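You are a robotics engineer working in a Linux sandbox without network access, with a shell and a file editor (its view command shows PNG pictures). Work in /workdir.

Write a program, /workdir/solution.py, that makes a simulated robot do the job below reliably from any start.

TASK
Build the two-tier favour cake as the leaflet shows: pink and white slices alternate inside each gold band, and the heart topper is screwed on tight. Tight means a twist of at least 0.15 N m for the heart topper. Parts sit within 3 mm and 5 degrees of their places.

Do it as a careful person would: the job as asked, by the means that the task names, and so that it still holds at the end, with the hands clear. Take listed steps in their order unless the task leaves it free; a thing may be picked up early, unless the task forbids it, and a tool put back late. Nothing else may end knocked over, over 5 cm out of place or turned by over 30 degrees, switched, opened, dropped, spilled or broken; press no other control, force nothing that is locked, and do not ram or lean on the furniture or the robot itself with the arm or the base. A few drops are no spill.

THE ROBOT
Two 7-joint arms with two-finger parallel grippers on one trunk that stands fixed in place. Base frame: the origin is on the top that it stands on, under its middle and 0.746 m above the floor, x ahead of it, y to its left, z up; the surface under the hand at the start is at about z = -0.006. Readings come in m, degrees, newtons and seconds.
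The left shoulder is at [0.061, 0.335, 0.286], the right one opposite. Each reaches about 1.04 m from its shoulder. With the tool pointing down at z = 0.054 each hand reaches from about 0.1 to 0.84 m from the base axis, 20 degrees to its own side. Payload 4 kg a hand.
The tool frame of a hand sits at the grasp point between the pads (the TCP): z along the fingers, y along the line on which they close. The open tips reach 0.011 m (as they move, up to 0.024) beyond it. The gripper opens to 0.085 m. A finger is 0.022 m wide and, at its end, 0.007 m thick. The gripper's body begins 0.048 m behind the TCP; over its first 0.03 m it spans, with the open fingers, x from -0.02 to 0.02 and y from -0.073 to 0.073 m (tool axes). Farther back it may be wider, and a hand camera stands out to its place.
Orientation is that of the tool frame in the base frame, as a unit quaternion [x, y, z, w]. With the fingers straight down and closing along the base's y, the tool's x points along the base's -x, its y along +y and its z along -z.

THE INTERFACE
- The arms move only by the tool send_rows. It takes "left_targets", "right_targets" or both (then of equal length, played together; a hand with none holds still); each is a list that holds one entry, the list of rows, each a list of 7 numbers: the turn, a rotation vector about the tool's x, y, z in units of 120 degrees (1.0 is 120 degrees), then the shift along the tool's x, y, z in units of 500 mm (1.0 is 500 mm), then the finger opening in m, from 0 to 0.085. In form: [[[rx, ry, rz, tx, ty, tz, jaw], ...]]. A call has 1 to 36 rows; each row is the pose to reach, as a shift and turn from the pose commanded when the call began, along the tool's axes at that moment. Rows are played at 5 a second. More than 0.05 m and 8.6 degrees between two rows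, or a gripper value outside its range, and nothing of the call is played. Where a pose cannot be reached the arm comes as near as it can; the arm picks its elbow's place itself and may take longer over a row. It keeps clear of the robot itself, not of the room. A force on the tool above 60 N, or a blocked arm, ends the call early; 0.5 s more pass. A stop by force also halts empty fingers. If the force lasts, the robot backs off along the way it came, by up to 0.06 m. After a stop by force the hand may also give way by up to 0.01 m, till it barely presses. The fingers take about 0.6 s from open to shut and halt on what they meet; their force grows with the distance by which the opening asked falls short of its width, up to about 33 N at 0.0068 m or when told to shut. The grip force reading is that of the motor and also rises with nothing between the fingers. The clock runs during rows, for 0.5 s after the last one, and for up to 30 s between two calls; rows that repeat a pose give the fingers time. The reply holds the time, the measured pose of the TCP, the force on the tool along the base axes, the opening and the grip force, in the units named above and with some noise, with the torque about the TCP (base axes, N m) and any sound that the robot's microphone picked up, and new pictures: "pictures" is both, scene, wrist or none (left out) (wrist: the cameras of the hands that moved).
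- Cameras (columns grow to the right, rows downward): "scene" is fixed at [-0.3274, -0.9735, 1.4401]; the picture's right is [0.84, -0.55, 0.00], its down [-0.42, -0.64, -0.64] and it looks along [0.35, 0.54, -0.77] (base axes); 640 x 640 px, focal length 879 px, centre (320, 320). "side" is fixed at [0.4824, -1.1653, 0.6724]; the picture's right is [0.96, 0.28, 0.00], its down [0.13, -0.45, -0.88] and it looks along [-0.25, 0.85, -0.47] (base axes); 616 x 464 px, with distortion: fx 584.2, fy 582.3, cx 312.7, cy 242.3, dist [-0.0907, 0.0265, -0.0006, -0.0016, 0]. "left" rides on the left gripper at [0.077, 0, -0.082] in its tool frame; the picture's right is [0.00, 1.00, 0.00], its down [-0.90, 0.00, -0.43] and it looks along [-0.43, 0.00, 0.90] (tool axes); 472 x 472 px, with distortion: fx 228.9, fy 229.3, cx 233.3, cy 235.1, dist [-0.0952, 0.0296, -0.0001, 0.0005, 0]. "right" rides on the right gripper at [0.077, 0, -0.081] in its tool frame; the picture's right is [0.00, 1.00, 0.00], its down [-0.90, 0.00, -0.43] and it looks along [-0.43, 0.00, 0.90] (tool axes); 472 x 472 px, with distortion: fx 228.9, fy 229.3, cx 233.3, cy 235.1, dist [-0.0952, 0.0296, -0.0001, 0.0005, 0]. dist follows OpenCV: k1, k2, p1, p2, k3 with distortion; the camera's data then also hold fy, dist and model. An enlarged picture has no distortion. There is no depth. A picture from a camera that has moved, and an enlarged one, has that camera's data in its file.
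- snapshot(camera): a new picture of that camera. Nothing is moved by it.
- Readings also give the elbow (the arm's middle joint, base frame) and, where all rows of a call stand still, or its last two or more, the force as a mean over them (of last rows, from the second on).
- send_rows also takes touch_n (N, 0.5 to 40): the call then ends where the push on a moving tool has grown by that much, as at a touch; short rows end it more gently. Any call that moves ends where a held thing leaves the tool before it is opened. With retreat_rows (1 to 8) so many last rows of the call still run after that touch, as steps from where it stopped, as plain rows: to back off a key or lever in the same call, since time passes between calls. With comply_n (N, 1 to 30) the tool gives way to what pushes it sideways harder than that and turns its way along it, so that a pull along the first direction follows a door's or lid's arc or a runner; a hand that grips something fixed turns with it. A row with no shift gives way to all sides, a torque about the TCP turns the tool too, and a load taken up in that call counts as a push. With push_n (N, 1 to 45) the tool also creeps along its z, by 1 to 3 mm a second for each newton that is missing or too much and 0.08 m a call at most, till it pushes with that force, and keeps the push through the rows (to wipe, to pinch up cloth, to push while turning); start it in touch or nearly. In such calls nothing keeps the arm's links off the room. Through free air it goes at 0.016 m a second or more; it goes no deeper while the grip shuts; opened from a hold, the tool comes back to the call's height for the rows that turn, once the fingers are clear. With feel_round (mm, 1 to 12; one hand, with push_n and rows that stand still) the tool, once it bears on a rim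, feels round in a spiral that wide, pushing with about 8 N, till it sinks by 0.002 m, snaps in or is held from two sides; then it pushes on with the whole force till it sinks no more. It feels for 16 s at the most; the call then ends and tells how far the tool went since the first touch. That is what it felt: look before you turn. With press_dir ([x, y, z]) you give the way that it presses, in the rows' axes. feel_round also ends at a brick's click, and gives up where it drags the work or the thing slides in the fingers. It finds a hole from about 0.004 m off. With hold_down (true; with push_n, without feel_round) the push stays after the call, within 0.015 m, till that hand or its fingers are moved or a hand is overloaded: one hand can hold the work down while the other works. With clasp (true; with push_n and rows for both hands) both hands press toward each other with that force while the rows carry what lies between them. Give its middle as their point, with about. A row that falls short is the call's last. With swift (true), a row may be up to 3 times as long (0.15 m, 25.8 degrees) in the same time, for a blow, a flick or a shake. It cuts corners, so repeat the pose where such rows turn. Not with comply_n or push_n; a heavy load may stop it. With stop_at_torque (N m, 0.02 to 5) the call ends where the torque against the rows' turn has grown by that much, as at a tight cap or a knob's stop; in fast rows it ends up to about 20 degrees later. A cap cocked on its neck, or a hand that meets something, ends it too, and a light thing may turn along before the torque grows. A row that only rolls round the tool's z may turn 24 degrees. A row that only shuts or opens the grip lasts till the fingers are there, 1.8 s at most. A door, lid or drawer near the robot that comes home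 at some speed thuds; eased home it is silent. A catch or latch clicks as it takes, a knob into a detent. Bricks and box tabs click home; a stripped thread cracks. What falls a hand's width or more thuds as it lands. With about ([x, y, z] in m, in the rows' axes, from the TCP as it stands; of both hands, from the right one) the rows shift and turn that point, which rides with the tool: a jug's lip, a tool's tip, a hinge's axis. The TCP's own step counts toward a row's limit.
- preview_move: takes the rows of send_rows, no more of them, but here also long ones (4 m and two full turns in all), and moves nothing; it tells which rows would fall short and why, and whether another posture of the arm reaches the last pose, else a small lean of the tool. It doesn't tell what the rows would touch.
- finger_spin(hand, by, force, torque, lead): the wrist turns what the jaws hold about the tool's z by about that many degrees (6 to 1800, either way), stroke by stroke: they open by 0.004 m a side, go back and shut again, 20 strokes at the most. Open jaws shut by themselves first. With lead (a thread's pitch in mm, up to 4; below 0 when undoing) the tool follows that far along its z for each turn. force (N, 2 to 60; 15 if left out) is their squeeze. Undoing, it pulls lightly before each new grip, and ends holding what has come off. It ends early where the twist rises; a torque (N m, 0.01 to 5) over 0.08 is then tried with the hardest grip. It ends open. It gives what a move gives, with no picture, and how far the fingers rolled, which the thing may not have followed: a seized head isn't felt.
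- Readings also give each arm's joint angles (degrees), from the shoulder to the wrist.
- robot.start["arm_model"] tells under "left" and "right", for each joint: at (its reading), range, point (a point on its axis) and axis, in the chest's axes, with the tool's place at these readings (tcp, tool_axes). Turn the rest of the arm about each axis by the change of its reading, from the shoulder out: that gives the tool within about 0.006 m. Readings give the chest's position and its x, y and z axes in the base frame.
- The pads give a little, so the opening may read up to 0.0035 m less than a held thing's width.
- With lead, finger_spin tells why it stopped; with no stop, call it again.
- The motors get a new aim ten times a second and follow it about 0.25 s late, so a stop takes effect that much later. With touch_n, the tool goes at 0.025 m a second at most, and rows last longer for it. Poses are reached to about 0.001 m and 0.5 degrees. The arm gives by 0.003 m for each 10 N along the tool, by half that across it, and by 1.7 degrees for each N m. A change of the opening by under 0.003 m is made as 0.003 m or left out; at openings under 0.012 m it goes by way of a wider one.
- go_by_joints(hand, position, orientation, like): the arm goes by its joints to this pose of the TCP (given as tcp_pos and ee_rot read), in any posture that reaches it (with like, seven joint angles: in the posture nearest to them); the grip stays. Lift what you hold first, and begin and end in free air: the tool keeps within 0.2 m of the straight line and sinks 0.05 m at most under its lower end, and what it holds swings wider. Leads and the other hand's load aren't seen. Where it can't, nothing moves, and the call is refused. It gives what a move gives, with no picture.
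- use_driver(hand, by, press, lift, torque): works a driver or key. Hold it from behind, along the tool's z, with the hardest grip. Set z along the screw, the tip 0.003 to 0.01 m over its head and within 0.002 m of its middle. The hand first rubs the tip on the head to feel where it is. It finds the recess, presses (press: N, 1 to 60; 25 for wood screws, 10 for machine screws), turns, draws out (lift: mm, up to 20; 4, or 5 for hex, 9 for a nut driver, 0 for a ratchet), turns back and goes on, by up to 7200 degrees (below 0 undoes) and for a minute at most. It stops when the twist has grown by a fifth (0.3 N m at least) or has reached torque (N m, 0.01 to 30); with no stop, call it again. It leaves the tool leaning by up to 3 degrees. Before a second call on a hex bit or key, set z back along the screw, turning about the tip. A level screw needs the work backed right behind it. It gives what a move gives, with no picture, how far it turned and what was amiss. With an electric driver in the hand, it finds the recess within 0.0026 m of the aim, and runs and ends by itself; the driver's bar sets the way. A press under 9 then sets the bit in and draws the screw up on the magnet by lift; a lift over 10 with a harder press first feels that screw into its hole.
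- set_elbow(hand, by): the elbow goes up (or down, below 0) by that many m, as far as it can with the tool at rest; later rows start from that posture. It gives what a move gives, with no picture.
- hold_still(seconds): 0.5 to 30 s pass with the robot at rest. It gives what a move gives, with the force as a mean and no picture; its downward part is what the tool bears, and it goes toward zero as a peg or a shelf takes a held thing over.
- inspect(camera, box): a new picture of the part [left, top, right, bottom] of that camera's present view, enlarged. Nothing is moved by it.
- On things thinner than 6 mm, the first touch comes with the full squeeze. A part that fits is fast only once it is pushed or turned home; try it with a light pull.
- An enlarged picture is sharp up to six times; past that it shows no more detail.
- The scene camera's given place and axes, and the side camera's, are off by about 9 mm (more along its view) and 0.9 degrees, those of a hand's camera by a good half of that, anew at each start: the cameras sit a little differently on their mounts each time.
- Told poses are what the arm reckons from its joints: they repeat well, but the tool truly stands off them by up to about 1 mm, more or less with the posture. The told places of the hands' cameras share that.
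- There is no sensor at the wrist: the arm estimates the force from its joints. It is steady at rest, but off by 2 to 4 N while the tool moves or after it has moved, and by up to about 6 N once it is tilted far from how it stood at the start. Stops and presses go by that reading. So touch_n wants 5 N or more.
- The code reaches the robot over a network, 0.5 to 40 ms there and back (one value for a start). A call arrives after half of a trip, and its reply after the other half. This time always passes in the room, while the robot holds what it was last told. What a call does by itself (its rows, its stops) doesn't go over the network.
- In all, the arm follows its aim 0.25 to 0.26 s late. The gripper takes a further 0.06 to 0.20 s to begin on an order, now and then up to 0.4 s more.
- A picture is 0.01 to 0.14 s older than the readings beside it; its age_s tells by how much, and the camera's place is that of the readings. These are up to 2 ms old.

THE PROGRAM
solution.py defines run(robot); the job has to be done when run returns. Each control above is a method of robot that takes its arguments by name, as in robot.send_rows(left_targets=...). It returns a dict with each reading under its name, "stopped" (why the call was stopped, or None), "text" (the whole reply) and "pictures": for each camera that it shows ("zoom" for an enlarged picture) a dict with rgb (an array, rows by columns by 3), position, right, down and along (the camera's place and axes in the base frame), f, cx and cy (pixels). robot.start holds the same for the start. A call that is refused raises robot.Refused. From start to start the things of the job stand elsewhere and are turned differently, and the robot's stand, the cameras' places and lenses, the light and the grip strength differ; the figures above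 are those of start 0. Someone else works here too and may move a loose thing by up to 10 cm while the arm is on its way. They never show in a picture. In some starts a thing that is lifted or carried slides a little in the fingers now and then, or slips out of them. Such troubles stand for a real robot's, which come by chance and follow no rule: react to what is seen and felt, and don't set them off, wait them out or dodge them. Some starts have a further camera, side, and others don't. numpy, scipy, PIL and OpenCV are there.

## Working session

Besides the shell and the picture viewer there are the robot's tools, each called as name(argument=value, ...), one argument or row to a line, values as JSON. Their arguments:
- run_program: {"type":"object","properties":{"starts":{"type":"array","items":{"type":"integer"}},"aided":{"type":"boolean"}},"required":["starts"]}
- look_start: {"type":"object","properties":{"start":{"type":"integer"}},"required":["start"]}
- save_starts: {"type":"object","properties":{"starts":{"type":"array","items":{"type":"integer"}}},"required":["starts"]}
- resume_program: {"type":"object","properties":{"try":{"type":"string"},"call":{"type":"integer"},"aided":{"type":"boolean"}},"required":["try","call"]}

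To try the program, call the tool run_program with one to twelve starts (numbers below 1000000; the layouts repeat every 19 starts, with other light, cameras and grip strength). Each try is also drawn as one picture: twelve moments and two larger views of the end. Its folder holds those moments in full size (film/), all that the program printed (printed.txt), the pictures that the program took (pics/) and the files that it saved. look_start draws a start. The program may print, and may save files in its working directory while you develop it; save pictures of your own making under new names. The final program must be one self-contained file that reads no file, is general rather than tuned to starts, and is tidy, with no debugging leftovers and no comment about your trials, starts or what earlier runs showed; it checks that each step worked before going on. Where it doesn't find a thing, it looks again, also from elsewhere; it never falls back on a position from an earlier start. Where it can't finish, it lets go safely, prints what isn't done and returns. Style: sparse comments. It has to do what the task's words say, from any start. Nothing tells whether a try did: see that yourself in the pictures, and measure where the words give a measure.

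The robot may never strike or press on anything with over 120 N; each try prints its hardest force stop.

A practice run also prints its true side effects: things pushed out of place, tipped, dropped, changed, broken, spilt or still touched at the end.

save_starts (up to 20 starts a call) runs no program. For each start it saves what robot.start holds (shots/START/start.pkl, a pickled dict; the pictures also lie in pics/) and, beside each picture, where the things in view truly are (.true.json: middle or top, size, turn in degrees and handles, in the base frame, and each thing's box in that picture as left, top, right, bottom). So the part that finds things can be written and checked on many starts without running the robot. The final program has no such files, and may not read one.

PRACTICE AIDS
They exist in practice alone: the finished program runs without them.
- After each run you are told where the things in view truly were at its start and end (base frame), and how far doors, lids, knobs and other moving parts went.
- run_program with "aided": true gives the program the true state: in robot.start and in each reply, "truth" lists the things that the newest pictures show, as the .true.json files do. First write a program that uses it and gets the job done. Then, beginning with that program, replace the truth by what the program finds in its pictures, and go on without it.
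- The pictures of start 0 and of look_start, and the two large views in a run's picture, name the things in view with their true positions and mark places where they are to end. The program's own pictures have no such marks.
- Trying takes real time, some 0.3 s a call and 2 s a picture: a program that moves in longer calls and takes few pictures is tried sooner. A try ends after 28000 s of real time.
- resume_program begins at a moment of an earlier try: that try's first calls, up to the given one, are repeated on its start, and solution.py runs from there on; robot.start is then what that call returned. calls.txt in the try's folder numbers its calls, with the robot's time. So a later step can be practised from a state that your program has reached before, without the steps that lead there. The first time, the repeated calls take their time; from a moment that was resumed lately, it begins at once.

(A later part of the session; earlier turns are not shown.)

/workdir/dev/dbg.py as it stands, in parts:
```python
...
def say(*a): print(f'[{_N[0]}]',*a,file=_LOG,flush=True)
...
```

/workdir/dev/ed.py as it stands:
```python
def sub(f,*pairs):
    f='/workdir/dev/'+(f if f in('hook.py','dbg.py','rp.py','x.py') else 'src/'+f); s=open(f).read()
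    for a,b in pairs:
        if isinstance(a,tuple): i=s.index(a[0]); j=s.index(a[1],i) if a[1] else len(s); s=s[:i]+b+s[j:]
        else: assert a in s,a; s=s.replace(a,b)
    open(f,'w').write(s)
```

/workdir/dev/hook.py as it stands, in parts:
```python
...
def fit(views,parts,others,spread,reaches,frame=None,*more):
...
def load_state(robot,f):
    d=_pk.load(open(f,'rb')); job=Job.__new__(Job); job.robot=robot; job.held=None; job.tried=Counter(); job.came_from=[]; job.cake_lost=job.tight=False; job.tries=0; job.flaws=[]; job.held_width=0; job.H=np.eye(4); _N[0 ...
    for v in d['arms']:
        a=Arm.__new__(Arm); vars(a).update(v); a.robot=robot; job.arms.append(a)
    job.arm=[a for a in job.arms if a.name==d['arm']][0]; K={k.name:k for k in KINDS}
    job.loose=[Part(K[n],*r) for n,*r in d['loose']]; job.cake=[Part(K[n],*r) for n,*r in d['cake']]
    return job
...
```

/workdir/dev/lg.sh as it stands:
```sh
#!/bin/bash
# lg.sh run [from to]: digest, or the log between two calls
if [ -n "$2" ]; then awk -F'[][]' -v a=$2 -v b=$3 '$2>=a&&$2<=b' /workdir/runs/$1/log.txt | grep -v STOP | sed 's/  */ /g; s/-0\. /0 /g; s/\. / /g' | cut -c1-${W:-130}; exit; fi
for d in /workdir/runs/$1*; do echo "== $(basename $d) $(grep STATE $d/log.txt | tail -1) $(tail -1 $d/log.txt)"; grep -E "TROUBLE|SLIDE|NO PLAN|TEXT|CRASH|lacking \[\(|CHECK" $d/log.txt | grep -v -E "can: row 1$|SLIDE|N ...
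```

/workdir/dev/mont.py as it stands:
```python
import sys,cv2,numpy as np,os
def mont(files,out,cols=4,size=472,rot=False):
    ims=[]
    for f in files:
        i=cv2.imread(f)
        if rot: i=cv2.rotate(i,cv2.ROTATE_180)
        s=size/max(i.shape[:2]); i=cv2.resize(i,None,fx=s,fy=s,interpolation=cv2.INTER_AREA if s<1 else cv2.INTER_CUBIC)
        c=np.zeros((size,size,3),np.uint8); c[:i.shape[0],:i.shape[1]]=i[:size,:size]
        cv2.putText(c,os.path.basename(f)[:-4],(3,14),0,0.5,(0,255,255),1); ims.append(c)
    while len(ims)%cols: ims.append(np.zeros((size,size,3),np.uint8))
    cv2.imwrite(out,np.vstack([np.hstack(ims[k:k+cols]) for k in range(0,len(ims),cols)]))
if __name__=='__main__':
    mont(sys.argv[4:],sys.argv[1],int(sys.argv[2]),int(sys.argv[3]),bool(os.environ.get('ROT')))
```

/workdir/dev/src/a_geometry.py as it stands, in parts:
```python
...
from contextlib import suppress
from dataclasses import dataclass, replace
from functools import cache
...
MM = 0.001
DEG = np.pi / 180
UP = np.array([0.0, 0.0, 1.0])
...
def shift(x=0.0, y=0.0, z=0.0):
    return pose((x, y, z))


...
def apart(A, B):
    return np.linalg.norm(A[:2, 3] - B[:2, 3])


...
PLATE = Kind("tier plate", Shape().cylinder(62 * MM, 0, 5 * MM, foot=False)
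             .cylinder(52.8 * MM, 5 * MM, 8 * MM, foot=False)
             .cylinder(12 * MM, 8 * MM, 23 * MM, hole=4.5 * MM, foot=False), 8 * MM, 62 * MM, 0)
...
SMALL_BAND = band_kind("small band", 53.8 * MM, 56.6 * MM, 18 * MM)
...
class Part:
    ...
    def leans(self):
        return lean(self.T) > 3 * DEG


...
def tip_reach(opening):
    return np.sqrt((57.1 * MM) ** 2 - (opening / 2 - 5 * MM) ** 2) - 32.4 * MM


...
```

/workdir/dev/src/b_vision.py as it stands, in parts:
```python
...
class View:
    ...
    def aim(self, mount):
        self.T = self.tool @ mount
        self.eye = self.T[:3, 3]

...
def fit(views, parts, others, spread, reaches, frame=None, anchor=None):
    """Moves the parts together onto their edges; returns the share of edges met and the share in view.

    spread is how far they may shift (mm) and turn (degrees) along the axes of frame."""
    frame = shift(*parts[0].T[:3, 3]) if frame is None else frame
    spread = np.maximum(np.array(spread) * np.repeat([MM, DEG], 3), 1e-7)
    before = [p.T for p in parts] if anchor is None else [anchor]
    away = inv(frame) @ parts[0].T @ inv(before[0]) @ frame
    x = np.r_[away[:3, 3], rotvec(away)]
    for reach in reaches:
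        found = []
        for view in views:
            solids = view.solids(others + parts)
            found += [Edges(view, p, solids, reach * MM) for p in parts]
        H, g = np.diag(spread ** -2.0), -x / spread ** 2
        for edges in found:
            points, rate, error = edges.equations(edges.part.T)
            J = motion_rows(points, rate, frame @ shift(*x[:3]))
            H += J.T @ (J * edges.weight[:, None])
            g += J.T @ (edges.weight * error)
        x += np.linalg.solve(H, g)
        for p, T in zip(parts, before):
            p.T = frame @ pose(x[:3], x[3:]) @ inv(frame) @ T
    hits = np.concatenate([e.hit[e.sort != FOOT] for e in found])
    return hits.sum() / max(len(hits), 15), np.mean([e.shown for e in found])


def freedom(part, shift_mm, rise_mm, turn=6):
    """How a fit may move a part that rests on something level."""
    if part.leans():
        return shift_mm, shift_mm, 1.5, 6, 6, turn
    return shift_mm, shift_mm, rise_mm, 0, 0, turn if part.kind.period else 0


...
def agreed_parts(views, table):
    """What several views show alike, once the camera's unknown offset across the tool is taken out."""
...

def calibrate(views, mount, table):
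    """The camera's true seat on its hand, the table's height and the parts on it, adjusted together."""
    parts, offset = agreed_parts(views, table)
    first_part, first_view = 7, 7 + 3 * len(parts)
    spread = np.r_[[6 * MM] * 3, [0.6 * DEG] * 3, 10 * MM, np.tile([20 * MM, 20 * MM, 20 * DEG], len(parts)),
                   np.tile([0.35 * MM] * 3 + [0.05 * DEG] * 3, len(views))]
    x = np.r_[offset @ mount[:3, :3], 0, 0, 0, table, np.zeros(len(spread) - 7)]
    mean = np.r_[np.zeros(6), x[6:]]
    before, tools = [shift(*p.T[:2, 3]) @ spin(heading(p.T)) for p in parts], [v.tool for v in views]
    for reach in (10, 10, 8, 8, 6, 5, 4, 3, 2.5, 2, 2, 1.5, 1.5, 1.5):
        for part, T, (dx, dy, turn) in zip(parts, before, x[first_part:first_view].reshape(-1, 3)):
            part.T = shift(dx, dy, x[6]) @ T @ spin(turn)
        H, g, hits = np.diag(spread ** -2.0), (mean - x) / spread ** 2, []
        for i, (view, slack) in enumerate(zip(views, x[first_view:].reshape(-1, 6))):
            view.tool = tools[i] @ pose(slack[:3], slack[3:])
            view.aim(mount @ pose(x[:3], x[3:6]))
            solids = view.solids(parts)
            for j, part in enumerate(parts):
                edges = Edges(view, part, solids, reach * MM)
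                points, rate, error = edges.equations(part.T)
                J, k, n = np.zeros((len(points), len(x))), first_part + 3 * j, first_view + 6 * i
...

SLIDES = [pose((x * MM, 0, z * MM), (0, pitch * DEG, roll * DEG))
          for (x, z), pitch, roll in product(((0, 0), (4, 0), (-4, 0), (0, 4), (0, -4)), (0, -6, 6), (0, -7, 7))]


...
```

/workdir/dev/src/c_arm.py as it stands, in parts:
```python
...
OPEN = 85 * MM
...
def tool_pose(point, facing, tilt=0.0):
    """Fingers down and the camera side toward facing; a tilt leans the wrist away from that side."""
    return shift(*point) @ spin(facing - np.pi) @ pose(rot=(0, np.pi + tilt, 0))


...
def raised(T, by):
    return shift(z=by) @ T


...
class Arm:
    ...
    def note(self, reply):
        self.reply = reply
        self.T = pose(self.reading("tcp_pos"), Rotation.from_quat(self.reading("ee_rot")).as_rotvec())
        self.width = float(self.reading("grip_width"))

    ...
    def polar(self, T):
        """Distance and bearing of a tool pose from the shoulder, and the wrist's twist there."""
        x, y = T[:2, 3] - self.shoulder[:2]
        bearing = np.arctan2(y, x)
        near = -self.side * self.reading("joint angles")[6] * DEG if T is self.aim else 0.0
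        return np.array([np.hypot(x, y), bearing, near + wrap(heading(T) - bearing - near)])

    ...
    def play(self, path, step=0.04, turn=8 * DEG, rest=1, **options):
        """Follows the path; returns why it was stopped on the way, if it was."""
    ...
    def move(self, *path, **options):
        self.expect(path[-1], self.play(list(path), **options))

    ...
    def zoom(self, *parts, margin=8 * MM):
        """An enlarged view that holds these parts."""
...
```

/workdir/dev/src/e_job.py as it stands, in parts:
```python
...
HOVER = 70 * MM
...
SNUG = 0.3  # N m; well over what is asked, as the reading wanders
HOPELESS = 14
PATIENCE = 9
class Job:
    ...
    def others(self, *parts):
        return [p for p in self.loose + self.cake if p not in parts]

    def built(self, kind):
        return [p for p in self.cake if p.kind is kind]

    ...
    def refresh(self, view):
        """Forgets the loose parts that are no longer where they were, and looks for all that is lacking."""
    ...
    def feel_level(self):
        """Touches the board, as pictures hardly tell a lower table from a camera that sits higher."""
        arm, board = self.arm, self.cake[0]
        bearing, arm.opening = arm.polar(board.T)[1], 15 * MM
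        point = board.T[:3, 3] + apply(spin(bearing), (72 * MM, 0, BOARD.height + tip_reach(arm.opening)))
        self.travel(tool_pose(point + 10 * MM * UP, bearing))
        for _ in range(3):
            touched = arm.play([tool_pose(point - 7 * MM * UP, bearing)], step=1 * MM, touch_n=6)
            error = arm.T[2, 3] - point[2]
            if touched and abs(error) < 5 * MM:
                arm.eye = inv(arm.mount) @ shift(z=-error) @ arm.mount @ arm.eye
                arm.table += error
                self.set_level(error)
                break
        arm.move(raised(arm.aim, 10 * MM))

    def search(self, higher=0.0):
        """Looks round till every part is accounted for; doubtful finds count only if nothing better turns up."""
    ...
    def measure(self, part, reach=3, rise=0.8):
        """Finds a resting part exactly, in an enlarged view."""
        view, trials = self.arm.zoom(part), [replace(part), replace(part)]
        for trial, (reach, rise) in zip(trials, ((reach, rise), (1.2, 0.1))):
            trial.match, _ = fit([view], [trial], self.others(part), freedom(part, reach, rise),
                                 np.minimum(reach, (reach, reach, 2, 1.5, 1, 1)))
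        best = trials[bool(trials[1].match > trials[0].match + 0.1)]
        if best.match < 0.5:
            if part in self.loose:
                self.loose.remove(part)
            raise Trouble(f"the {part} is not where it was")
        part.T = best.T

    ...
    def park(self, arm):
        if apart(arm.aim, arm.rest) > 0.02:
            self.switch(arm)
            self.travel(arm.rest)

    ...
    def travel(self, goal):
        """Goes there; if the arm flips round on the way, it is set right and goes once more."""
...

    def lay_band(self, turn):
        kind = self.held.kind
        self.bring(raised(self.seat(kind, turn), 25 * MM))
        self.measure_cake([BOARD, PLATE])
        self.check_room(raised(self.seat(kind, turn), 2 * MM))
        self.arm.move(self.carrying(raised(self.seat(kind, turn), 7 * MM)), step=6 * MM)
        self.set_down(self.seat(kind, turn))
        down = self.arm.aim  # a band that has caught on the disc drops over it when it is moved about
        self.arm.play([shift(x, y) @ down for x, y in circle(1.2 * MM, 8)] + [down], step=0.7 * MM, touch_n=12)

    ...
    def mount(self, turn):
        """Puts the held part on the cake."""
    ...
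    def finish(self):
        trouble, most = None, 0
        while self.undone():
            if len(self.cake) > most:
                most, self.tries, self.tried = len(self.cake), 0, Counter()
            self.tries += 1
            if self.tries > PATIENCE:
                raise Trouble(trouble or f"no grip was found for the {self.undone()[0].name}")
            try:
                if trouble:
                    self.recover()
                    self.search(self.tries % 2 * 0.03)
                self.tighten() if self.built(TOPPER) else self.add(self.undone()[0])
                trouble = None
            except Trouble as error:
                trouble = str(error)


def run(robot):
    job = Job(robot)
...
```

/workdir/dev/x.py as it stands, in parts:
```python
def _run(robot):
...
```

```bash
cd /workdir/dev && python - <<'E'
exec(open('ed.py').read())
sub('b_vision.py',('''def calibrate(views, mount, table):
    """The camera's true seat on its hand, the table's height and the parts on it, adjusted together."""
    parts, offset = agreed_parts(views, table)
''','''def adjust(views, mount, table, ahead):
    """The camera's true seat on its hand, the table's height and the parts on it, and how well they agree."""
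    views = [copy(view) for view in views]
    for view in views:
        view.aim(mount @ shift(z=ahead))
    parts, offset = agreed_parts(views, table)
'''),('''    x = np.r_[offset @ mount[:3, :3], 0, 0, 0, table,''','''    x = np.r_[offset @ mount[:3, :3] + (0, 0, ahead), 0, 0, 0, table,'''),
('''

SLIDES = [''','''

def calibrate(views, mount, table):
    """The best adjustment, begun with the camera at different places along its view."""
    trials = []
    for ahead in (0, 18 * MM, -18 * MM):
        trials.append(adjust(views, mount, table, ahead))
        if trials[-1][-1] > 0.85:
            break
    return max(trials, key=lambda trial: trial[-1])


SLIDES = ['''))
sub('a_geometry.py',('from dataclasses','from copy import copy\nfrom dataclasses'))
sub('e_job.py',('''            for view in views:
                self.refresh(view)
        self.search(0.03)''','''            for view in views:
                view.aim(arm.mount @ arm.eye)
                self.refresh(view)
        self.search(0.03)'''))
E
for s in 28 35; do echo == $s; a=$(grep -n "twist" ../runs/027_start$s/log.txt | head -1 | sed 's/.*\[\([0-9]*\)\]   twist.*/\1/'); W=120 ./lg.sh 027_start$s $a 2000 | grep -E "twist|jaws|measure" | head -40; awk -v a=$a '$1>=a' ../runs/027_start$s/joints.txt | head -45 | sed 's/  */ /g'; done
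```

```text
== 28
[509] twist 180 False tw -70.1 M -0.02 F [-5.1 1.1 14.4] w 5.9
[510] jaws 10.9 10.9 0.0 [-0.6 0.4 0.1]
[513] measure red heart topper at [260.6 58.2 142.3] d [0 0.2 -0.5] [0 0 0.1] m 0.97 s 0.96
[516] measure red heart topper at [261.1 58.7 142.8] d [0.5 0.5 0.5] [0 0 0.] m 0.94 s 0.97
[518] jaws 0.0 5.9 31.2 [-0.9 -1.4 -0.7]
[519] twist 180 True tw -36.3 M 0.10 F [-1.3 -1 -0.2] w 5.9
[520] twist 1 False tw -37.4 M 0.08 F [-3.1 1.7 12.6] w 5.9
[521] twist 1 False tw -38.5 M 0.06 F [-2.9 1.8 12.6] w 5.9
[522] twist 1 False tw -39.9 M 0.06 F [-3 1.9 12.3] w 5.9
[523] twist 1 False tw -41.1 M 0.05 F [-3.5 1.8 12.5] w 5.9
[524] twist 49 False tw -90.0 M -0.12 F [-1.3 2.3 12.1] w 5.9
[525] jaws 48.0 48.0 0.1 [ 0.4 -0.3 -0.3]
[528] measure red heart topper at [261.3 58.8 141.8] d [ 0.5 0.5 -0.3] [0 0 0.2] m 0.97 s 0.96
[530] jaws 0.0 5.9 31.2 [-0.4 -1.4 -0.4]
[532] twist 180 False tw -89.9 M 0.09 F [-2.6 1.4 12.8] w 5.9
[533] jaws 48.0 48.4 0.1 [-0.8 -0.8 -0.3]
[536] measure red heart topper at [261.8 58.7 141.3] d [0.7 0.7 0.1] [0 0 0.2] m 0.97 s 0.96
[538] jaws 0.0 5.9 30.6 [-1.4 -1.6 -2 ]
[540] twist 180 False tw -89.2 M 0.03 F [-4.1 -1.3 12.4] w 5.9
[541] jaws 48.0 48.0 0.1 [-0.2 -1.3 -0.7]
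[544] measure red heart topper at [261.9 58.2 140.5] d [0.9 0.6 0 ] [0 0 0.2] m 0.98 s 0.96
[546] jaws 0.0 5.9 31.2 [-1.1 0.3 -0.6]
[548] twist 180 False tw -89.0 M 0.08 F [-2.7 1.8 13.2] w 5.9
[549] jaws 48.0 47.6 0.1 [-0.8 -0.8 0.3]
[552] measure red heart topper at [261.8 58.1 139.7] d [0.7 0.5 0 ] [0 0 0.2] m 1.00 s 0.96
[554] jaws 0.0 5.9 31.8 [-0.7 -1.5 -1.6]
[556] twist 180 False tw -88.9 M -0.07 F [-3.6 1.3 11.8] w 5.9
[557] jaws 48.0 48.4 0.1 [-1.2 -0.6 -1.3]
[560] measure red heart topper at [261.7 57.9 138.6] d [0.4 0 0.1] [0 0 -0.3] m 0.91 s 0.96
[562] jaws 0.0 5.9 31.6 [-0.7 0.4 -1.7]
[563] twist 180 True tw -20.3 M 0.00 F [-1.7 -0.6 1.3] w 5.9
[564] twist 1 False tw -21.2 M 0.19 F [-3.9 1.4 13 ] w 5.9
[565] twist 1 False tw -22.2 M 0.22 F [-4.1 1.3 13.4] w 5.9
[566] twist 1 False tw -23.4 M 0.20 F [-4 1.4 13.8] w 5.9
[567] twist 1 False tw -24.8 M 0.30 F [-4.1 2.1 14 ] w 5.9
[568] twist 65 True tw -36.4 M -0.27 F [-1.5 -0.8 -0.8] w 5.9
[569] twist 1 False tw -37.2 M 0.16 F [-4 0.7 10.8] w 5.9
[570] twist 1 False tw -38.2 M 0.23 F [-4.8 2.7 16.7] w 6.2
[571] twist 1 False tw -39.0 M 0.27 F [-3.5 0.8 6.4] w 6.2
[572] twist 1 False tw -40.6 M 0.38 F [-3.4 1.2 10.4] w 6.2
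509 left [0.2607, 0.0588, 0.1933] [61.2, 12.1, 9.5, 116.2, -2.6, 51.6, 73.4]
510 left [0.2606, 0.0588, 0.1933] [61.2, 12.1, 9.4, 116.2, -2.5, 51.6, 73.3]
511 left [0.2618, 0.0601, 0.2076] [61.0, 10.7, 9.4, 114.8, -2.2, 54.4, 73.2]
512 left [0.2616, 0.06, 0.2479] [61.0, 7.8, 8.9, 109.8, -1.1, 62.4, 72.0]
514 left [0.2618, 0.059, 0.2469] [118.3, 26.1, 90.6, 111.4, -27.5, 70.9, -44.8]
515 left [0.2623, 0.0592, 0.2472] [117.5, 33.2, 97.4, 111.1, -33.8, 76.2, -66.1]
517 left [0.2611, 0.0592, 0.1938] [113.3, 36.4, 91.5, 117.7, -39.9, 68.6, -61.2]
518 left [0.261, 0.0592, 0.1938] [113.4, 36.4, 91.5, 117.8, -39.9, 68.6, -61.2]
519 left [0.2611, 0.0584, 0.1931] [89.6, 14.7, 45.0, 116.9, -13.5, 53.4, 52.7]
520 left [0.2612, 0.0583, 0.1931] [89.2, 14.7, 44.6, 116.8, -13.4, 53.4, 53.7]
521 left [0.2612, 0.0583, 0.193] [89.0, 14.7, 44.3, 116.8, -13.3, 53.4, 54.6]
522 left [0.2612, 0.0582, 0.193] [88.6, 14.6, 43.9, 116.8, -13.2, 53.4, 55.9]
523 left [0.2612, 0.0582, 0.193] [88.4, 14.6, 43.5, 116.8, -13.1, 53.3, 56.9]
524 left [0.261, 0.0582, 0.1929] [78.2, 13.3, 30.5, 116.4, -8.8, 52.7, 100.8]
525 left [0.2609, 0.0583, 0.1928] [78.2, 13.2, 30.4, 116.4, -8.8, 52.7, 100.8]
526 left [0.2612, 0.0581, 0.1877] [112.0, 35.5, 88.8, 118.0, -39.7, 67.1, -11.7]
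527 left [0.2614, 0.0588, 0.1871] [111.6, 42.3, 95.3, 118.0, -44.9, 73.6, -34.3]
529 left [0.2612, 0.0585, 0.1928] [112.6, 42.4, 96.3, 117.3, -44.0, 74.4, -35.7]
530 left [0.2612, 0.0586, 0.1927] [112.6, 42.4, 96.3, 117.3, -44.1, 74.3, -35.6]
531 left [0.2611, 0.0579, 0.1921] [91.0, 15.4, 46.5, 116.7, -13.7, 53.6, 86.1]
532 left [0.2611, 0.0579, 0.192] [86.5, 14.4, 40.5, 116.7, -11.5, 53.0, 103.6]
533 left [0.261, 0.058, 0.1919] [86.5, 14.4, 40.4, 116.7, -11.4, 53.0, 103.6]
534 left [0.2612, 0.0583, 0.1861] [112.4, 37.9, 90.7, 117.9, -41.0, 68.7, -10.7]
535 left [0.2612, 0.0582, 0.1866] [112.0, 44.9, 97.4, 117.8, -46.0, 75.6, -33.4]
537 left [0.2619, 0.059, 0.1922] [112.3, 44.3, 98.1, 117.5, -45.6, 75.9, -33.8]
538 left [0.2619, 0.0589, 0.1921] [112.3, 44.3, 98.1, 117.5, -45.6, 75.9, -33.7]
539 left [0.2613, 0.0574, 0.1913] [93.0, 15.9, 49.5, 116.9, -15.3, 53.6, 84.6]
540 left [0.2611, 0.0576, 0.1912] [87.8, 14.7, 42.5, 117.0, -12.7, 52.8, 104.5]
541 left [0.261, 0.0577, 0.1911] [87.8, 14.6, 42.4, 117.0, -12.6, 52.8, 104.3]
542 left [0.2614, 0.0587, 0.1863] [112.5, 36.5, 89.5, 118.1, -39.9, 67.3, -12.5]
543 left [0.2616, 0.0584, 0.1858] [112.3, 44.9, 97.3, 118.0, -46.1, 75.1, -34.1]
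545 left [0.2621, 0.0585, 0.1913] [112.0, 44.1, 97.7, 117.6, -45.7, 75.8, -34.4]
546 left [0.2619, 0.0588, 0.1912] [112.0, 44.1, 97.7, 117.6, -45.6, 75.8, -34.4]
547 left [0.2617, 0.0579, 0.1905] [92.0, 15.9, 48.9, 117.0, -15.7, 53.6, 85.0]
548 left [0.2616, 0.058, 0.1904] [86.9, 14.7, 42.0, 117.0, -13.2, 52.8, 104.9]
549 left [0.2616, 0.058, 0.1904] [86.8, 14.7, 41.9, 117.0, -13.1, 52.8, 104.9]
550 left [0.262, 0.0585, 0.1855] [111.4, 36.2, 88.6, 118.0, -40.1, 67.4, -12.3]
551 left [0.2624, 0.0586, 0.1855] [111.7, 44.1, 96.8, 118.3, -46.2, 74.6, -33.8]
553 left [0.2619, 0.0587, 0.1903] [111.6, 43.7, 97.1, 117.6, -45.6, 75.6, -34.6]
554 left [0.2621, 0.0585, 0.1902] [111.6, 43.7, 97.1, 117.6, -45.7, 75.6, -34.6]
555 left [0.262, 0.0579, 0.1893] [91.8, 16.0, 48.4, 117.1, -15.4, 53.2, 84.3]
556 left [0.2621, 0.0579, 0.1892] [86.2, 15.0, 41.3, 116.8, -13.2, 52.9, 104.8]
557 left [0.262, 0.0581, 0.1892] [86.0, 14.8, 41.2, 117.0, -13.2, 52.7, 105.0]
558 left [0.2628, 0.0585, 0.1839] [110.8, 35.8, 87.8, 118.2, -40.2, 66.9, -12.4]
559 left [0.2625, 0.0585, 0.1844] [111.1, 43.8, 96.0, 118.2, -46.3, 74.6, -34.2]
== 35
[516] twist 180 False tw -69.8 M -0.03 F [-2.1 1.1 13 ] w 6.0
[517] jaws 11.0 10.8 0.0 [-0.1 -0.1 -0.9]
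[520] measure red heart topper at [248.2 79.9 138.2] d [ 0.4 -0.2 0 ] [0 0 0.4] m 0.96 s 0.96
[523] measure red heart topper at [248.3 81.2 138.6] d [0 1.3 0.4] [0 0 -0.1] m 0.97 s 0.97
[525] jaws 0.0 6.0 21.1 [-0.3 1 0.6]
[527] twist 180 False tw -69.9 M -0.14 F [-4.2 2 15 ] w 6.0
[528] jaws 48.0 48.4 0.0 [ 0.5 0.8 -0.7]
[531] measure red heart topper at [248.3 80.8 137.1] d [ 0.3 0.9 -0.4] [0 0 0.3] m 1.00 s 0.96
[533] jaws 0.0 6.0 20.4 [ 0.1 1.8 -2.2]
[535] twist 180 False tw -69.3 M -0.04 F [-4 2.3 14.2] w 6.0
[536] jaws 48.0 48.4 0.0 [ 0.7 1.5 -1.6]
[539] measure red heart topper at [248.5 80.6 136.6] d [0.5 1.1 1.5] [0 0 0.3] m 1.00 s 0.96
[541] jaws 0.0 6.0 20.6 [-0.1 1.9 -0.5]
[543] twist 180 False tw -68.9 M -0.10 F [-0.8 1.6 14 ] w 6.0
[544] jaws 48.0 48.0 0.1 [1.7 0.6 0.9]
[547] measure red heart topper at [248.4 80.5 135.9] d [0.4 0.7 0.2] [0 0 0.5] m 0.89 s 0.96
[549] jaws 0.0 6.0 20.7 [-0.5 2.3 0.1]
[551] twist 180 False tw -68.5 M -0.02 F [-3 2.7 14.1] w 6.0
[552] jaws 48.0 48.4 0.0 [ 1.7 0.7 -0.1]
[555] measure red heart topper at [248.5 80.4 135.2] d [0.6 0.4 0.9] [0 0 0.4] m 0.89 s 0.96
[557] jaws 0.0 6.0 21.3 [ 0.6 2.4 -2.6]
[559] twist 180 False tw -67.7 M -0.17 F [-0.9 2.4 11.7] w 6.0
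[560] jaws 48.0 47.6 0.0 [ 0.9 1.5 -1.3]
[563] measure red heart topper at [248.9 79.8 134.4] d [0.4 0.1 0.8] [0 0 -0.2] m 0.95 s 0.96
[565] jaws 0.0 6.0 21.4 [-0.8 0.2 -0.7]
[566] twist 180 True tw -33.3 M -0.11 F [ 0 0.4 -0.8] w 6.0
[567] twist 1 False tw -34.0 M -0.01 F [-2.5 3.3 13.4] w 6.0
[568] twist 1 False tw -35.6 M 0.13 F [-2.4 3.5 12.7] w 6.4
[569] twist 1 False tw -36.6 M 0.26 F [-2 3.6 13.6] w 6.4
[570] twist 1 False tw -37.7 M 0.32 F [-1.7 3.3 13.6] w 6.4
[571] jaws 11.4 10.8 0.0 [ 0.9 0 -1.1]
516 left [0.2478, 0.0804, 0.189] [64.8, 9.6, 14.2, 120.7, -3.4, 50.0, 75.1]
517 left [0.2478, 0.0804, 0.189] [64.8, 9.6, 14.1, 120.6, -3.4, 50.2, 75.1]
518 left [0.2483, 0.0819, 0.2034] [64.7, 8.1, 14.0, 119.1, -2.8, 53.1, 74.6]
519 left [0.2482, 0.0814, 0.2432] [64.7, 4.8, 13.5, 114.3, -1.6, 61.1, 73.2]
521 left [0.2481, 0.0811, 0.2427] [123.8, 23.6, 95.4, 115.7, -25.5, 68.8, -44.5]
522 left [0.2475, 0.0815, 0.2432] [122.1, 31.8, 102.1, 115.6, -32.3, 74.7, -64.7]
524 left [0.2489, 0.0813, 0.1893] [115.9, 34.5, 93.6, 121.7, -38.0, 66.4, -60.3]
525 left [0.2484, 0.0813, 0.1892] [115.8, 34.1, 93.6, 122.0, -38.2, 66.2, -60.0]
526 left [0.2483, 0.0802, 0.1883] [89.6, 11.4, 44.0, 121.4, -10.9, 50.9, 64.5]
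527 left [0.2482, 0.0803, 0.1882] [85.4, 10.9, 38.8, 121.4, -9.6, 50.5, 82.9]
528 left [0.2484, 0.0801, 0.1882] [85.3, 10.9, 38.7, 121.3, -9.6, 50.6, 82.7]
529 left [0.2482, 0.0814, 0.1829] [115.1, 34.9, 93.3, 122.9, -39.6, 65.6, -28.9]
530 left [0.2482, 0.0813, 0.1825] [114.6, 42.4, 99.7, 122.8, -44.7, 72.4, -51.1]
532 left [0.2492, 0.0815, 0.1874] [114.3, 41.9, 100.0, 122.2, -44.1, 73.3, -51.6]
533 left [0.2491, 0.0816, 0.1873] [114.4, 41.9, 100.0, 122.2, -44.1, 73.3, -51.6]
534 left [0.2483, 0.0795, 0.1857] [95.3, 13.1, 51.1, 121.5, -13.4, 51.1, 66.8]
535 left [0.2481, 0.0796, 0.1856] [90.7, 12.1, 45.3, 121.6, -11.5, 50.6, 84.6]
536 left [0.2481, 0.0796, 0.1856] [90.7, 12.0, 45.1, 121.6, -11.4, 50.5, 84.4]
537 left [0.2488, 0.0807, 0.1797] [114.5, 38.6, 95.7, 123.0, -42.5, 68.3, -25.5]
538 left [0.2483, 0.0806, 0.1799] [114.0, 44.4, 100.5, 122.9, -46.0, 73.9, -49.9]
540 left [0.2493, 0.0812, 0.1873] [113.8, 43.7, 101.2, 122.0, -45.1, 75.1, -50.6]
541 left [0.2491, 0.0813, 0.1872] [113.9, 43.7, 101.2, 122.0, -45.1, 75.1, -50.6]
542 left [0.2486, 0.0798, 0.1864] [96.3, 13.3, 52.8, 121.6, -14.2, 51.4, 67.6]
543 left [0.2484, 0.0799, 0.1863] [91.8, 12.2, 46.9, 121.6, -12.2, 50.8, 85.0]
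544 left [0.2485, 0.0799, 0.1863] [91.6, 12.2, 46.7, 121.5, -12.1, 50.8, 84.9]
545 left [0.2478, 0.0812, 0.1813] [115.0, 35.6, 93.5, 123.0, -40.1, 65.9, -29.0]
546 left [0.248, 0.0807, 0.1818] [114.5, 43.3, 100.1, 122.7, -45.1, 73.1, -51.7]
548 left [0.249, 0.0812, 0.1859] [114.1, 42.7, 100.2, 122.1, -44.6, 73.8, -51.7]
549 left [0.2489, 0.0813, 0.1863] [113.7, 42.5, 100.0, 122.0, -44.6, 74.0, -51.6]
550 left [0.2488, 0.0799, 0.1849] [94.5, 13.4, 51.3, 121.4, -14.4, 51.5, 67.4]
551 left [0.2486, 0.0801, 0.1847] [90.0, 12.3, 45.4, 121.5, -12.5, 50.8, 85.2]
552 left [0.2486, 0.08, 0.1847] [90.0, 12.2, 45.3, 121.6, -12.3, 50.6, 85.0]
553 left [0.2492, 0.0802, 0.1801] [113.8, 39.3, 95.7, 122.4, -42.7, 69.6, -26.2]
554 left [0.2497, 0.0804, 0.1805] [112.7, 44.8, 100.3, 122.3, -46.2, 75.3, -50.1]
556 left [0.249, 0.0806, 0.1856] [113.2, 44.5, 101.2, 121.8, -45.6, 75.9, -51.0]
557 left [0.249, 0.0806, 0.1855] [113.3, 44.5, 101.3, 121.9, -45.6, 75.8, -51.0]
558 left [0.2491, 0.0806, 0.1845] [96.1, 13.4, 53.3, 122.0, -15.1, 50.9, 68.0]
559 left [0.2494, 0.0805, 0.1842] [91.1, 12.5, 47.3, 121.9, -13.5, 50.4, 85.7]
560 left [0.2494, 0.0806, 0.1841] [91.0, 12.5, 47.1, 121.9, -13.5, 50.4, 85.7]
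561 left [0.2484, 0.0809, 0.1788] [114.2, 37.0, 94.0, 123.1, -41.6, 67.0, -28.7]
562 left [0.2488, 0.0808, 0.1786] [113.3, 43.7, 99.6, 123.0, -46.0, 73.4, -51.7]
564 left [0.2494, 0.0805, 0.1853] [113.1, 43.5, 100.5, 122.1, -45.5, 75.0, -51.6]
565 left [0.2493, 0.0806, 0.1852] [113.2, 43.5, 100.5, 122.1, -45.5, 74.9, -51.6]
566 left [0.2494, 0.0801, 0.184] [98.7, 14.2, 56.7, 122.1, -16.4, 51.1, 54.7]
567 left [0.2493, 0.08, 0.1836] [98.4, 14.2, 56.3, 122.0, -16.3, 51.1, 55.3]
```

```bash
cd /workdir/dev && grep -c SLIDE ../runs/027_*/log.txt; ls ../runs/027_start35/pics | tail -16; ls ../runs/027_start28/pics | tail -14; cat ../runs/027_start35/calls.txt | tail -32 | cut -c1-150
```

```text
../runs/027_start19/log.txt:4
../runs/027_start21/log.txt:1
../runs/027_start22/log.txt:1
../runs/027_start23/log.txt:2
../runs/027_start24/log.txt:4
../runs/027_start26/log.txt:2
../runs/027_start28/log.txt:1
../runs/027_start30/log.txt:2
../runs/027_start31/log.txt:1
../runs/027_start35/log.txt:4
../runs/027_start36/log.txt:0
../runs/027_start37/log.txt:3
532_zoom.json
532_zoom.png
566_zoom.json
566_zoom.png
569_zoom.json
569_zoom.png
577_zoom.json
577_zoom.png
586_zoom.json
586_zoom.png
594_zoom.json
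594_zoom.png
602_zoom.json
602_zoom.png
611_zoom.json
611_zoom.png
559_zoom.json
559_zoom.png
562_zoom.json
562_zoom.png
575_zoom.json
575_zoom.png
583_zoom.json
583_zoom.png
591_zoom.json
591_zoom.png
600_zoom.json
600_zoom.png
608_zoom.json
608_zoom.png
543 937.7 s send_rows
544 939.5 s send_rows
545 942.1 s send_rows
546 943.5 s send_rows
547 943.5 s inspect
548 944.7 s send_rows
549 946.0 s send_rows
550 952.9 s send_rows
551 954.7 s send_rows
552 956.6 s send_rows
553 959.2 s send_rows
554 960.7 s send_rows
555 960.7 s inspect
556 961.9 s send_rows
557 963.2 s send_rows
558 973.8 s send_rows
559 976.3 s send_rows
560 978.0 s send_rows
561 980.7 s send_rows
562 982.0 s send_rows
563 982.1 s inspect
564 983.2 s send_rows
565 984.6 s send_rows
566 991.3 s send_rows
567 992.8 s send_rows
568 994.4 s send_rows
569 995.9 s send_rows
570 997.4 s send_rows
571 999.0 s send_rows
572 1000.1 s send_rows
573 1001.5 s send_rows
574 1007.6 s send_rows
```

```bash
cd /workdir/dev && P=../runs/027_start35/pics; python mont.py /tmp/m.png 3 560 $P/{569,577,586,594,602,611}_zoom.png; ls ../runs/027_start35/film; awk '$1>=505' ../runs/027_start35/calls.txt | awk '{printf "%s:%.1f ",$1,$2-p; p=$2}'; echo; awk '$1>=505' ../runs/027_start28/calls.txt | awk '{printf "%s:%.1f ",$1,$2-p; p=$2}'
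```

```text
00_0s.png
01_29s.png
02_105s.png
03_139s.png
04_181s.png
05_235s.png
06_328s.png
07_408s.png
08_504s.png
09_629s.png
10_866s.png
11_1008s.png
505:862.3 506:0.9 507:0.9 508:1.9 509:0.9 510:0.9 511:1.8 512:1.0 513:0.9 514:3.0 515:4.7 516:1.5 517:1.6 518:1.1 519:1.4 520:0.0 521:2.8 522:1.3 523:0.0 524:3.6 525:1.4 526:7.3 527:1.7 528:1.8 529:2.6 530:1.4 531:0.0 532:1.2 533:1.3 534:7.4 535:1.7 536:1.7 537:2.6 538:1.5 539:0.0 540:1.2 541:1.3 542:7.0 543:2.1 544:1.8 545:2.6 546:1.4 547:0.0 548:1.2 549:1.3 550:6.9 551:1.8 552:1.9 553:2.6 554:1.5 555:0.0 556:1.2 557:1.3 558:10.6 559:2.5 560:1.7 561:2.7 562:1.3 563:0.1 564:1.1 565:1.4 566:6.7 567:1.5 568:1.6 569:1.5 570:1.5 571:1.6 572:1.1 573:1.4 574:6.1 
505:854.7 506:0.9 507:3.2 508:4.7 509:1.6 510:1.5 511:1.2 512:1.5 513:0.1 514:2.7 515:1.4 516:0.0 517:3.5 518:1.4 519:11.0 520:1.5 521:1.5 522:1.6 523:1.5 524:3.4 525:1.7 526:2.6 527:1.4 528:0.0 529:1.2 530:1.3 531:7.8 532:1.7 533:1.8 534:2.6 535:1.5 536:0.0 537:1.2 538:1.5 539:7.8 540:1.9 541:2.2 542:2.7 543:1.3 544:0.0 545:1.2 546:1.6 547:11.3 548:1.9 549:1.8 550:2.7 551:1.3 552:0.1 553:1.1 554:1.4 555:7.3 556:2.0 557:1.7 558:2.7 559:1.3 560:0.1 561:1.2 562:1.3 563:6.9 564:1.5 565:1.6 566:1.5 567:1.5 568:1.4 569:1.6 570:1.5 571:1.5 572:1.6 573:1.5 574:1.2 575:1.5 576:5.8 
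```

View /tmp/m.png

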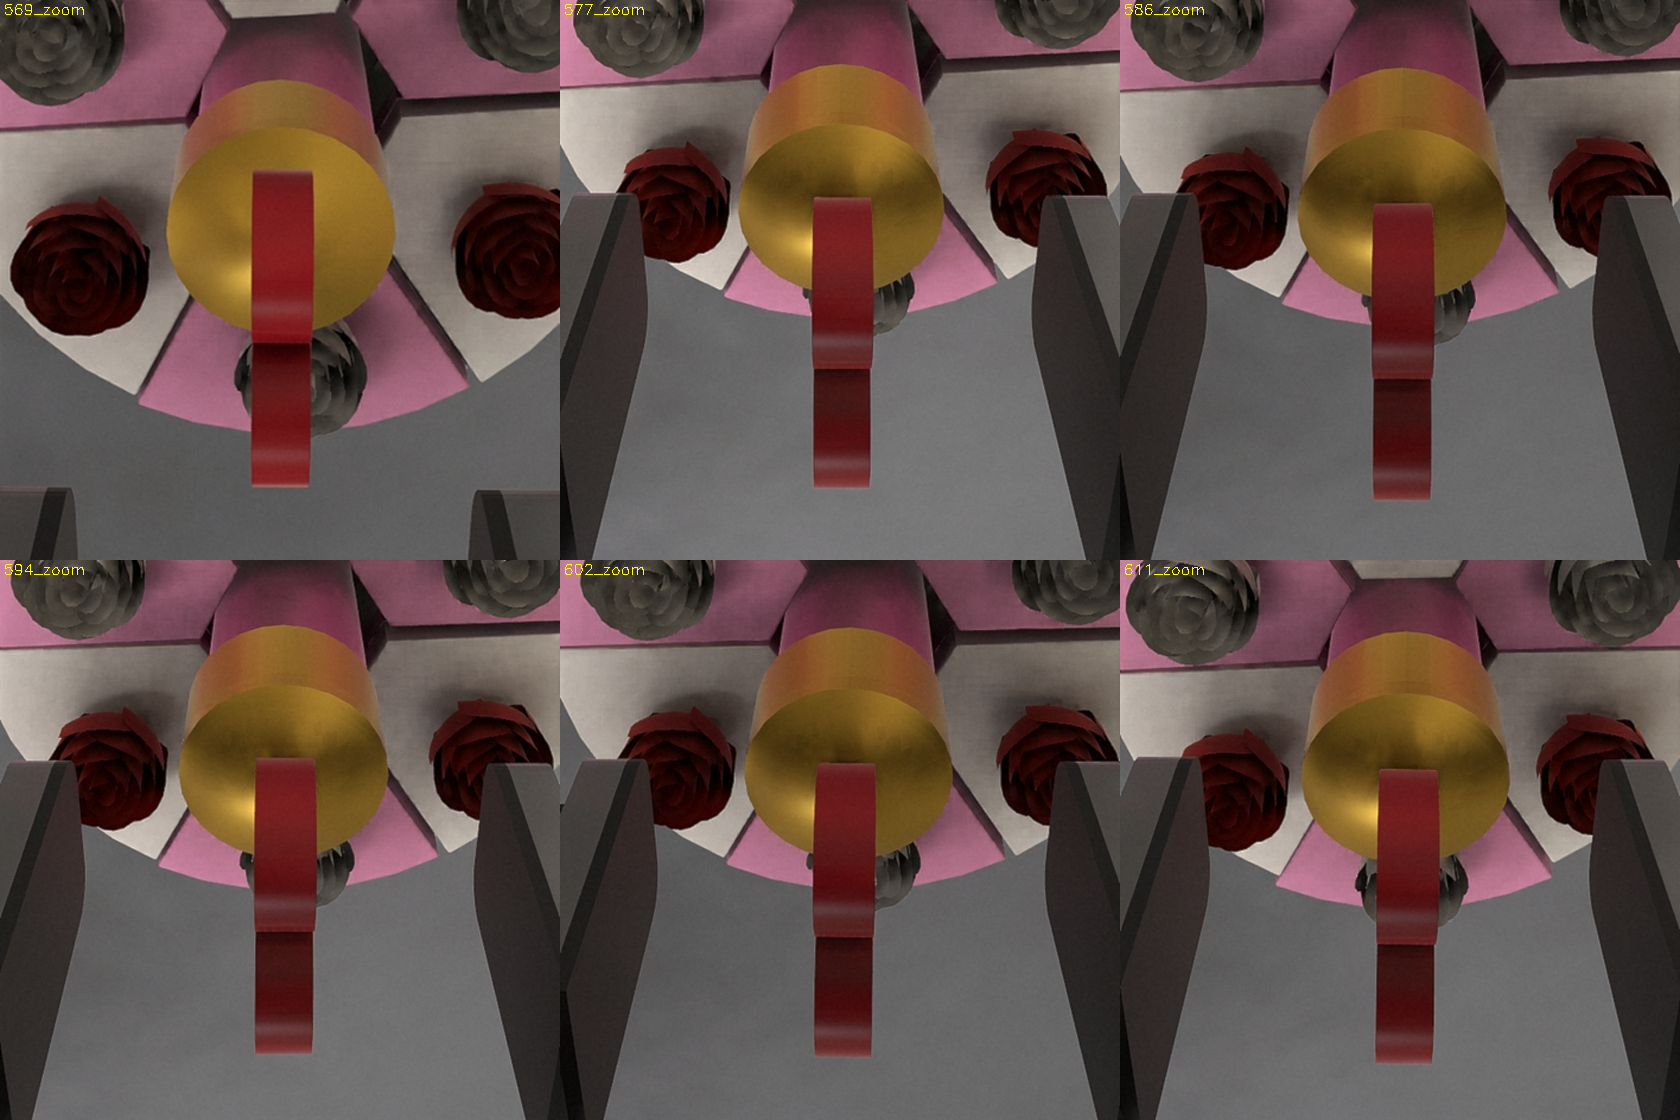

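```bash
cd /workdir/dev && grep SLIDE ../runs/027_*/log.txt | sed 's/  */ /g; s/..\/runs\/027_//; s/\/log.txt//; s/-0\. /0 /g' | cut -c1-110; ls ../runs/027_start35/*.pkl | tail -3; grep -E "STATE" ../runs/027_start35/log.txt | tail -2; cat x.py
```

```text
start19:[159] held pink large slice d [ 0.9 0.1 -0.7] [ 0.8 -0.7 3.7] m 0.93 s 0.74 SLIDE
start19:[221] held white large slice d [-0.3 0 -0.6] [ 0.2 0.5 -5.8] m 0.88 s 0.70 SLIDE
start19:[310] held gold small band d [ 4.8 -0.8 -3.5] [-0.3 0.3 5.9] m 0.99 s 0.58 SLIDE
start19:[419] held white small slice d [ 0.2 -0.3 -0.6] [0.1 0.1 2.3] m 0.87 s 0.74 SLIDE
start21:[310] held gold small band d [ 5.2 -0.8 -3.1] [-0.3 0.2 6. ] m 0.99 s 0.70 SLIDE
start22:[319] held gold small band d [ 4.2 0.9 -2.9] [ 0.2 0.3 -5. ] m 0.98 s 0.60 SLIDE
start23:[177] held white large slice d [ 2.6 -0.9 -0.7] [-0.1 -1.7 0. ] m 0.91 s 0.61 SLIDE
start23:[311] held gold small band d [ 3.5 -0.4 -2. ] [-0.2 -0.2 1.5] m 0.96 s 0.62 SLIDE
start24:[113] held white large slice d [-0.4 0.1 -0.8] [ 0. 0. -5.8] m 0.91 s 0.70 SLIDE
start24:[177] held pink large slice d [ 0.5 0.1 -0.3] [ 0.5 -0.4 4.2] m 0.85 s 0.74 SLIDE
start24:[321] held gold small band d [ 4.2 0. -3.8] [-0.4 0 4.6] m 0.94 s 0.58 SLIDE
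start24:[429] held pink small slice d [ 1.5 0.5 -0.4] [-0.5 -0.6 -5.9] m 0.91 s 0.71 SLIDE
start26:[167] held pink large slice d [-1.1 -0.1 1.8] [ 0.1 -0.4 -0.3] m 0.75 s 0.63 SLIDE
start26:[358] held gold small band d [ 6. 0.3 -4.5] [-0.6 -0.2 6.8] m 0.99 s 0.56 SLIDE
start28:[321] held gold small band d [ 5.9 0.1 -3.9] [-0.5 0.1 6.5] m 0.99 s 0.60 SLIDE
start30:[322] held gold small band d [ 4. -0.3 -3.4] [-0.3 0.2 4. ] m 1.00 s 0.50 SLIDE
start30:[429] held pink small slice d [-1.4 0.1 1.7] [0 0.5 0. ] m 0.90 s 0.68 SLIDE
start31:[305] held gold small band d [ 3.7 -0.7 -3.1] [-0.2 -0.1 2.2] m 0.90 s 0.66 SLIDE
start35:[326] held gold small band d [-3.2 -0.6 -1.6] [-0.2 -0.6 -2.9] m 1.00 s 0.54 SLIDE
start35:[328] held gold small band d [-0.4 -0.4 -0.5] [0 -2.7 0.3] m 0.99 s 0.53 SLIDE
start35:[434] held pink small slice d [-1.4 -0.3 1.2] [ 0.2 0.2 -0.2] m 0.84 s 0.59 SLIDE
start35:[436] held pink small slice d [ 1. -0.4 -2.1] [0 -0.1 -4.5] m 0.87 s 0.58 SLIDE
start37:[242] held pink large slice d [-0.1 -0.1 -0.5] [ 0.1 -0.1 -4. ] m 0.93 s 0.71 SLIDE
start37:[312] held gold small band d [ 3.6 0.1 -2.1] [-0.3 -0.3 2.2] m 0.95 s 0.71 SLIDE
start37:[314] held gold small band d [0.5 0.3 3.1] [ 0.1 1. -2.2] m 0.93 s 0.72 SLIDE
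../runs/027_start35/state520.pkl
../runs/027_start35/state61.pkl
../runs/027_start35/state83.pkl
[469] STATE 469 1 20
[520] STATE 520 0 21
def _run(robot):
    job=load_state(robot,'/workdir/runs/027_start28/state458.pkl')
    def watch(s,r,*a,**k):
        t=robot.r.snapshot(camera='scene')['truth']
        d={x['name']:x for x in t if 'name' in x}
        try: say('TRUTH',*[(np.array(d[n]['centre'])*1e3,d[n]['tilt']) for n in ('small gold band','silver tier plate','large gold band')])
        except Exception as e: say('TRUTH?',e)
    _wrap(Arm,'play',watch)
    job.finish(); job.park(job.arm)
```

```bash
cd /workdir/dev && python - <<'E'
exec(open('ed.py').read())
sub('e_job.py',
(('''        view, trials = self.arm.zoom(part), [replace(part), replace(part)]''','''        if best.match < 0.5:
            if part in'''),'''        view, trials = self.arm.zoom(part), []
        for reach, rise, bonus in ((reach, rise, 0.1), (reach, 0.1, 0.05), (1.2, 0.1, 0)):
            trial = replace(part)
            trial.match, _ = fit([view], [trial], self.others(part), freedom(part, reach, rise),
                                 np.minimum(reach, (reach, reach, 2, 1.5, 1, 1)))
            floats = 0 if part.leans() else np.clip(abs(trial.T[2, 3] - part.T[2, 3]) / MM - 1.2, 0, 2)
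            trials.append((trial.match + bonus - 0.15 * floats, trial))
        best = max(trials, key=lambda t: t[0])[1]
'''),
('''            error = arm.T[2, 3] - point[2]
''','''            error = arm.T[2, 3] - point[2] - GIVES_WAY
'''),
('''HOPELESS = 14''','''GIVES_WAY = 0.5 * MM  # after a touch
HOPELESS = 14'''),
('''    def lay_band(self, turn):''','''    def centre_upper_band(self):
        """Checks that the twisting has left the upper band in the middle, else eases it back with the shut fingers."""
        arm, plate, band = self.arm, *self.built(PLATE), *self.built(SMALL_BAND)
        for beyond in (0.5 * MM, 1.2 * MM, 2 * MM, None):
            views, arm.opening = [], OPEN
            for twist in (-75 * DEG, 75 * DEG):
                self.travel(tool_pose(plate.T[:3, 3] + 0.15 * UP, arm.polar(plate.T)[1] + twist))
                views.append(arm.zoom(plate, band))
            for part in (plate, band):
                part.match, _ = fit(views, [part], self.others(part), freedom(part, 3, 0.3), (3, 3, 2, 1.5, 1, 1))
            off = apart(band.T, plate.T)
            if off < 1.6 * MM or min(plate.match, band.match) < 0.5:
                return
            if beyond is None:
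                return self.flaws.append(f"the {band} sits {off / MM:.1f} mm off its place")
            x, y = (band.T - plate.T)[:2, 3] / off
            point = plate.T[:3, 3] + (x, y, 0) * np.array(67.6 * MM - beyond) + (14 * MM + tip_reach(0)) * UP
            home = min((tool_pose(point, np.arctan2(y, x) + turn) for turn in (0, np.pi)), key=arm.strain)
            outside, arm.opening = shift(x * (off + 6 * MM), y * (off + 6 * MM)) @ home, 0.0
            self.travel(raised(outside, HOVER))
            arm.move(outside, step=5 * MM, touch_n=8)
            arm.play([home], step=0.7 * MM, touch_n=6)
            arm.move(outside, raised(outside, HOVER), step=0.01)

    def lay_band(self, turn):'''),
('''                trouble = str(error)

''','''                trouble = str(error)
        self.centre_upper_band()

'''))
open('x.py','w').write('''def _run(robot):
    job=load_state(robot,'/workdir/runs/027_start35/state520.pkl'); job.tight=True
    for a in job.arms: a.note(robot.start); a.aim=a.T
    def watch(*a,**k):
        t=robot.r.snapshot(camera='scene')['truth']
        for x in t:
            if 'small' in x.get('name','') or 'plate' in x.get('name','') or 'board' in x.get('name',''): say('TRUTH',x['name'],np.array(x['centre'])*1e3,x['tilt'])
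    watch()
    job.finish(); job.park(job.arm); watch()
''')
E
python build.py dbg.py hook.py x.py
```

```text
1818 lines
```

resume_program(
  try="027_start35",
  call=574,
  aided=true,
)

```text
start 35: the program ran to its end; ended at 1025 s after 7 calls; force stops 0; side effects: none; picture: runs/031_start35/film.png
truly, at the start (base frame, m): cake board middle [0.248, 0.08, 0.068], turned -106.0 degrees; long white pillar middle [0.343, -0.323, 0.025], turned -109.0 degrees; large gold band middle [0.336, -0.155, 0.002], turned -104.0 degrees; silver tier plate middle [0.449, 0.152, 0.003], turned -104.0 degrees; short pink pillar middle [0.119, -0.258, 0.01], turned -76.0 degrees; small gold band middle [0.333, -0.167, 0.001], turned -117.0 degrees; large pink cake slice middle [0.228, 0.257, 0.021], turned -100.0 degrees; large white cake slice middle [0.18, 0.444, 0.021], turned -111.0 degrees; large pink cake slice middle [0.193, 0.351, 0.021], turned -97.0 degrees; large white cake slice middle [0.311, 0.237, 0.021], turned -105.0 degrees; large pink cake slice middle [0.365, 0.43, 0.021], turned -73.0 degrees; large white cake slice middle [0.32, 0.336, 0.021], turned -118.0 degrees; large pink cake slice middle [0.418, 0.286, 0.021], turned -116.0 degrees; large white cake slice middle [0.493, 0.361, 0.021], turned -98.0 degrees; small pink cake slice middle [0.079, -0.039, 0.016], turned -119.0 degrees; small white cake slice middle [0.085, 0.051, 0.016], turned -102.0 degrees
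truly, at the end (base frame, m): cake board middle [0.249, 0.08, 0.068], turned -106.0 degrees; long white pillar middle [0.25, 0.079, 0.041], turned -124.0 degrees; large gold band middle [0.25, 0.08, 0.015], turned 46.0 degrees; silver tier plate middle [0.249, 0.079, 0.086], turned -122.0 degrees; short pink pillar middle [0.249, 0.079, 0.115], turned -169.0 degrees; small gold band middle [0.251, 0.078, 0.089], turned -77.0 degrees; large pink cake slice middle [0.25, 0.033, 0.038], turned 180.0 degrees; large white cake slice middle [0.217, 0.047, 0.038], turned 135.0 degrees; large pink cake slice middle [0.297, 0.08, 0.038], turned -90.0 degrees; large white cake slice middle [0.283, 0.047, 0.038], turned -135.0 degrees; large pink cake slice middle [0.203, 0.079, 0.038], turned 90.0 degrees; large white cake slice middle [0.217, 0.112, 0.038], turned 45.0 degrees; large pink cake slice middle [0.25, 0.126, 0.038], turned 0.0 degrees; large white cake slice middle [0.284, 0.113, 0.038], turned -45.0 degrees; small pink cake slice middle [0.233, 0.049, 0.106], turned 150.0 degrees; small white cake slice middle [0.217, 0.077, 0.106], turned 91.0 degrees
```

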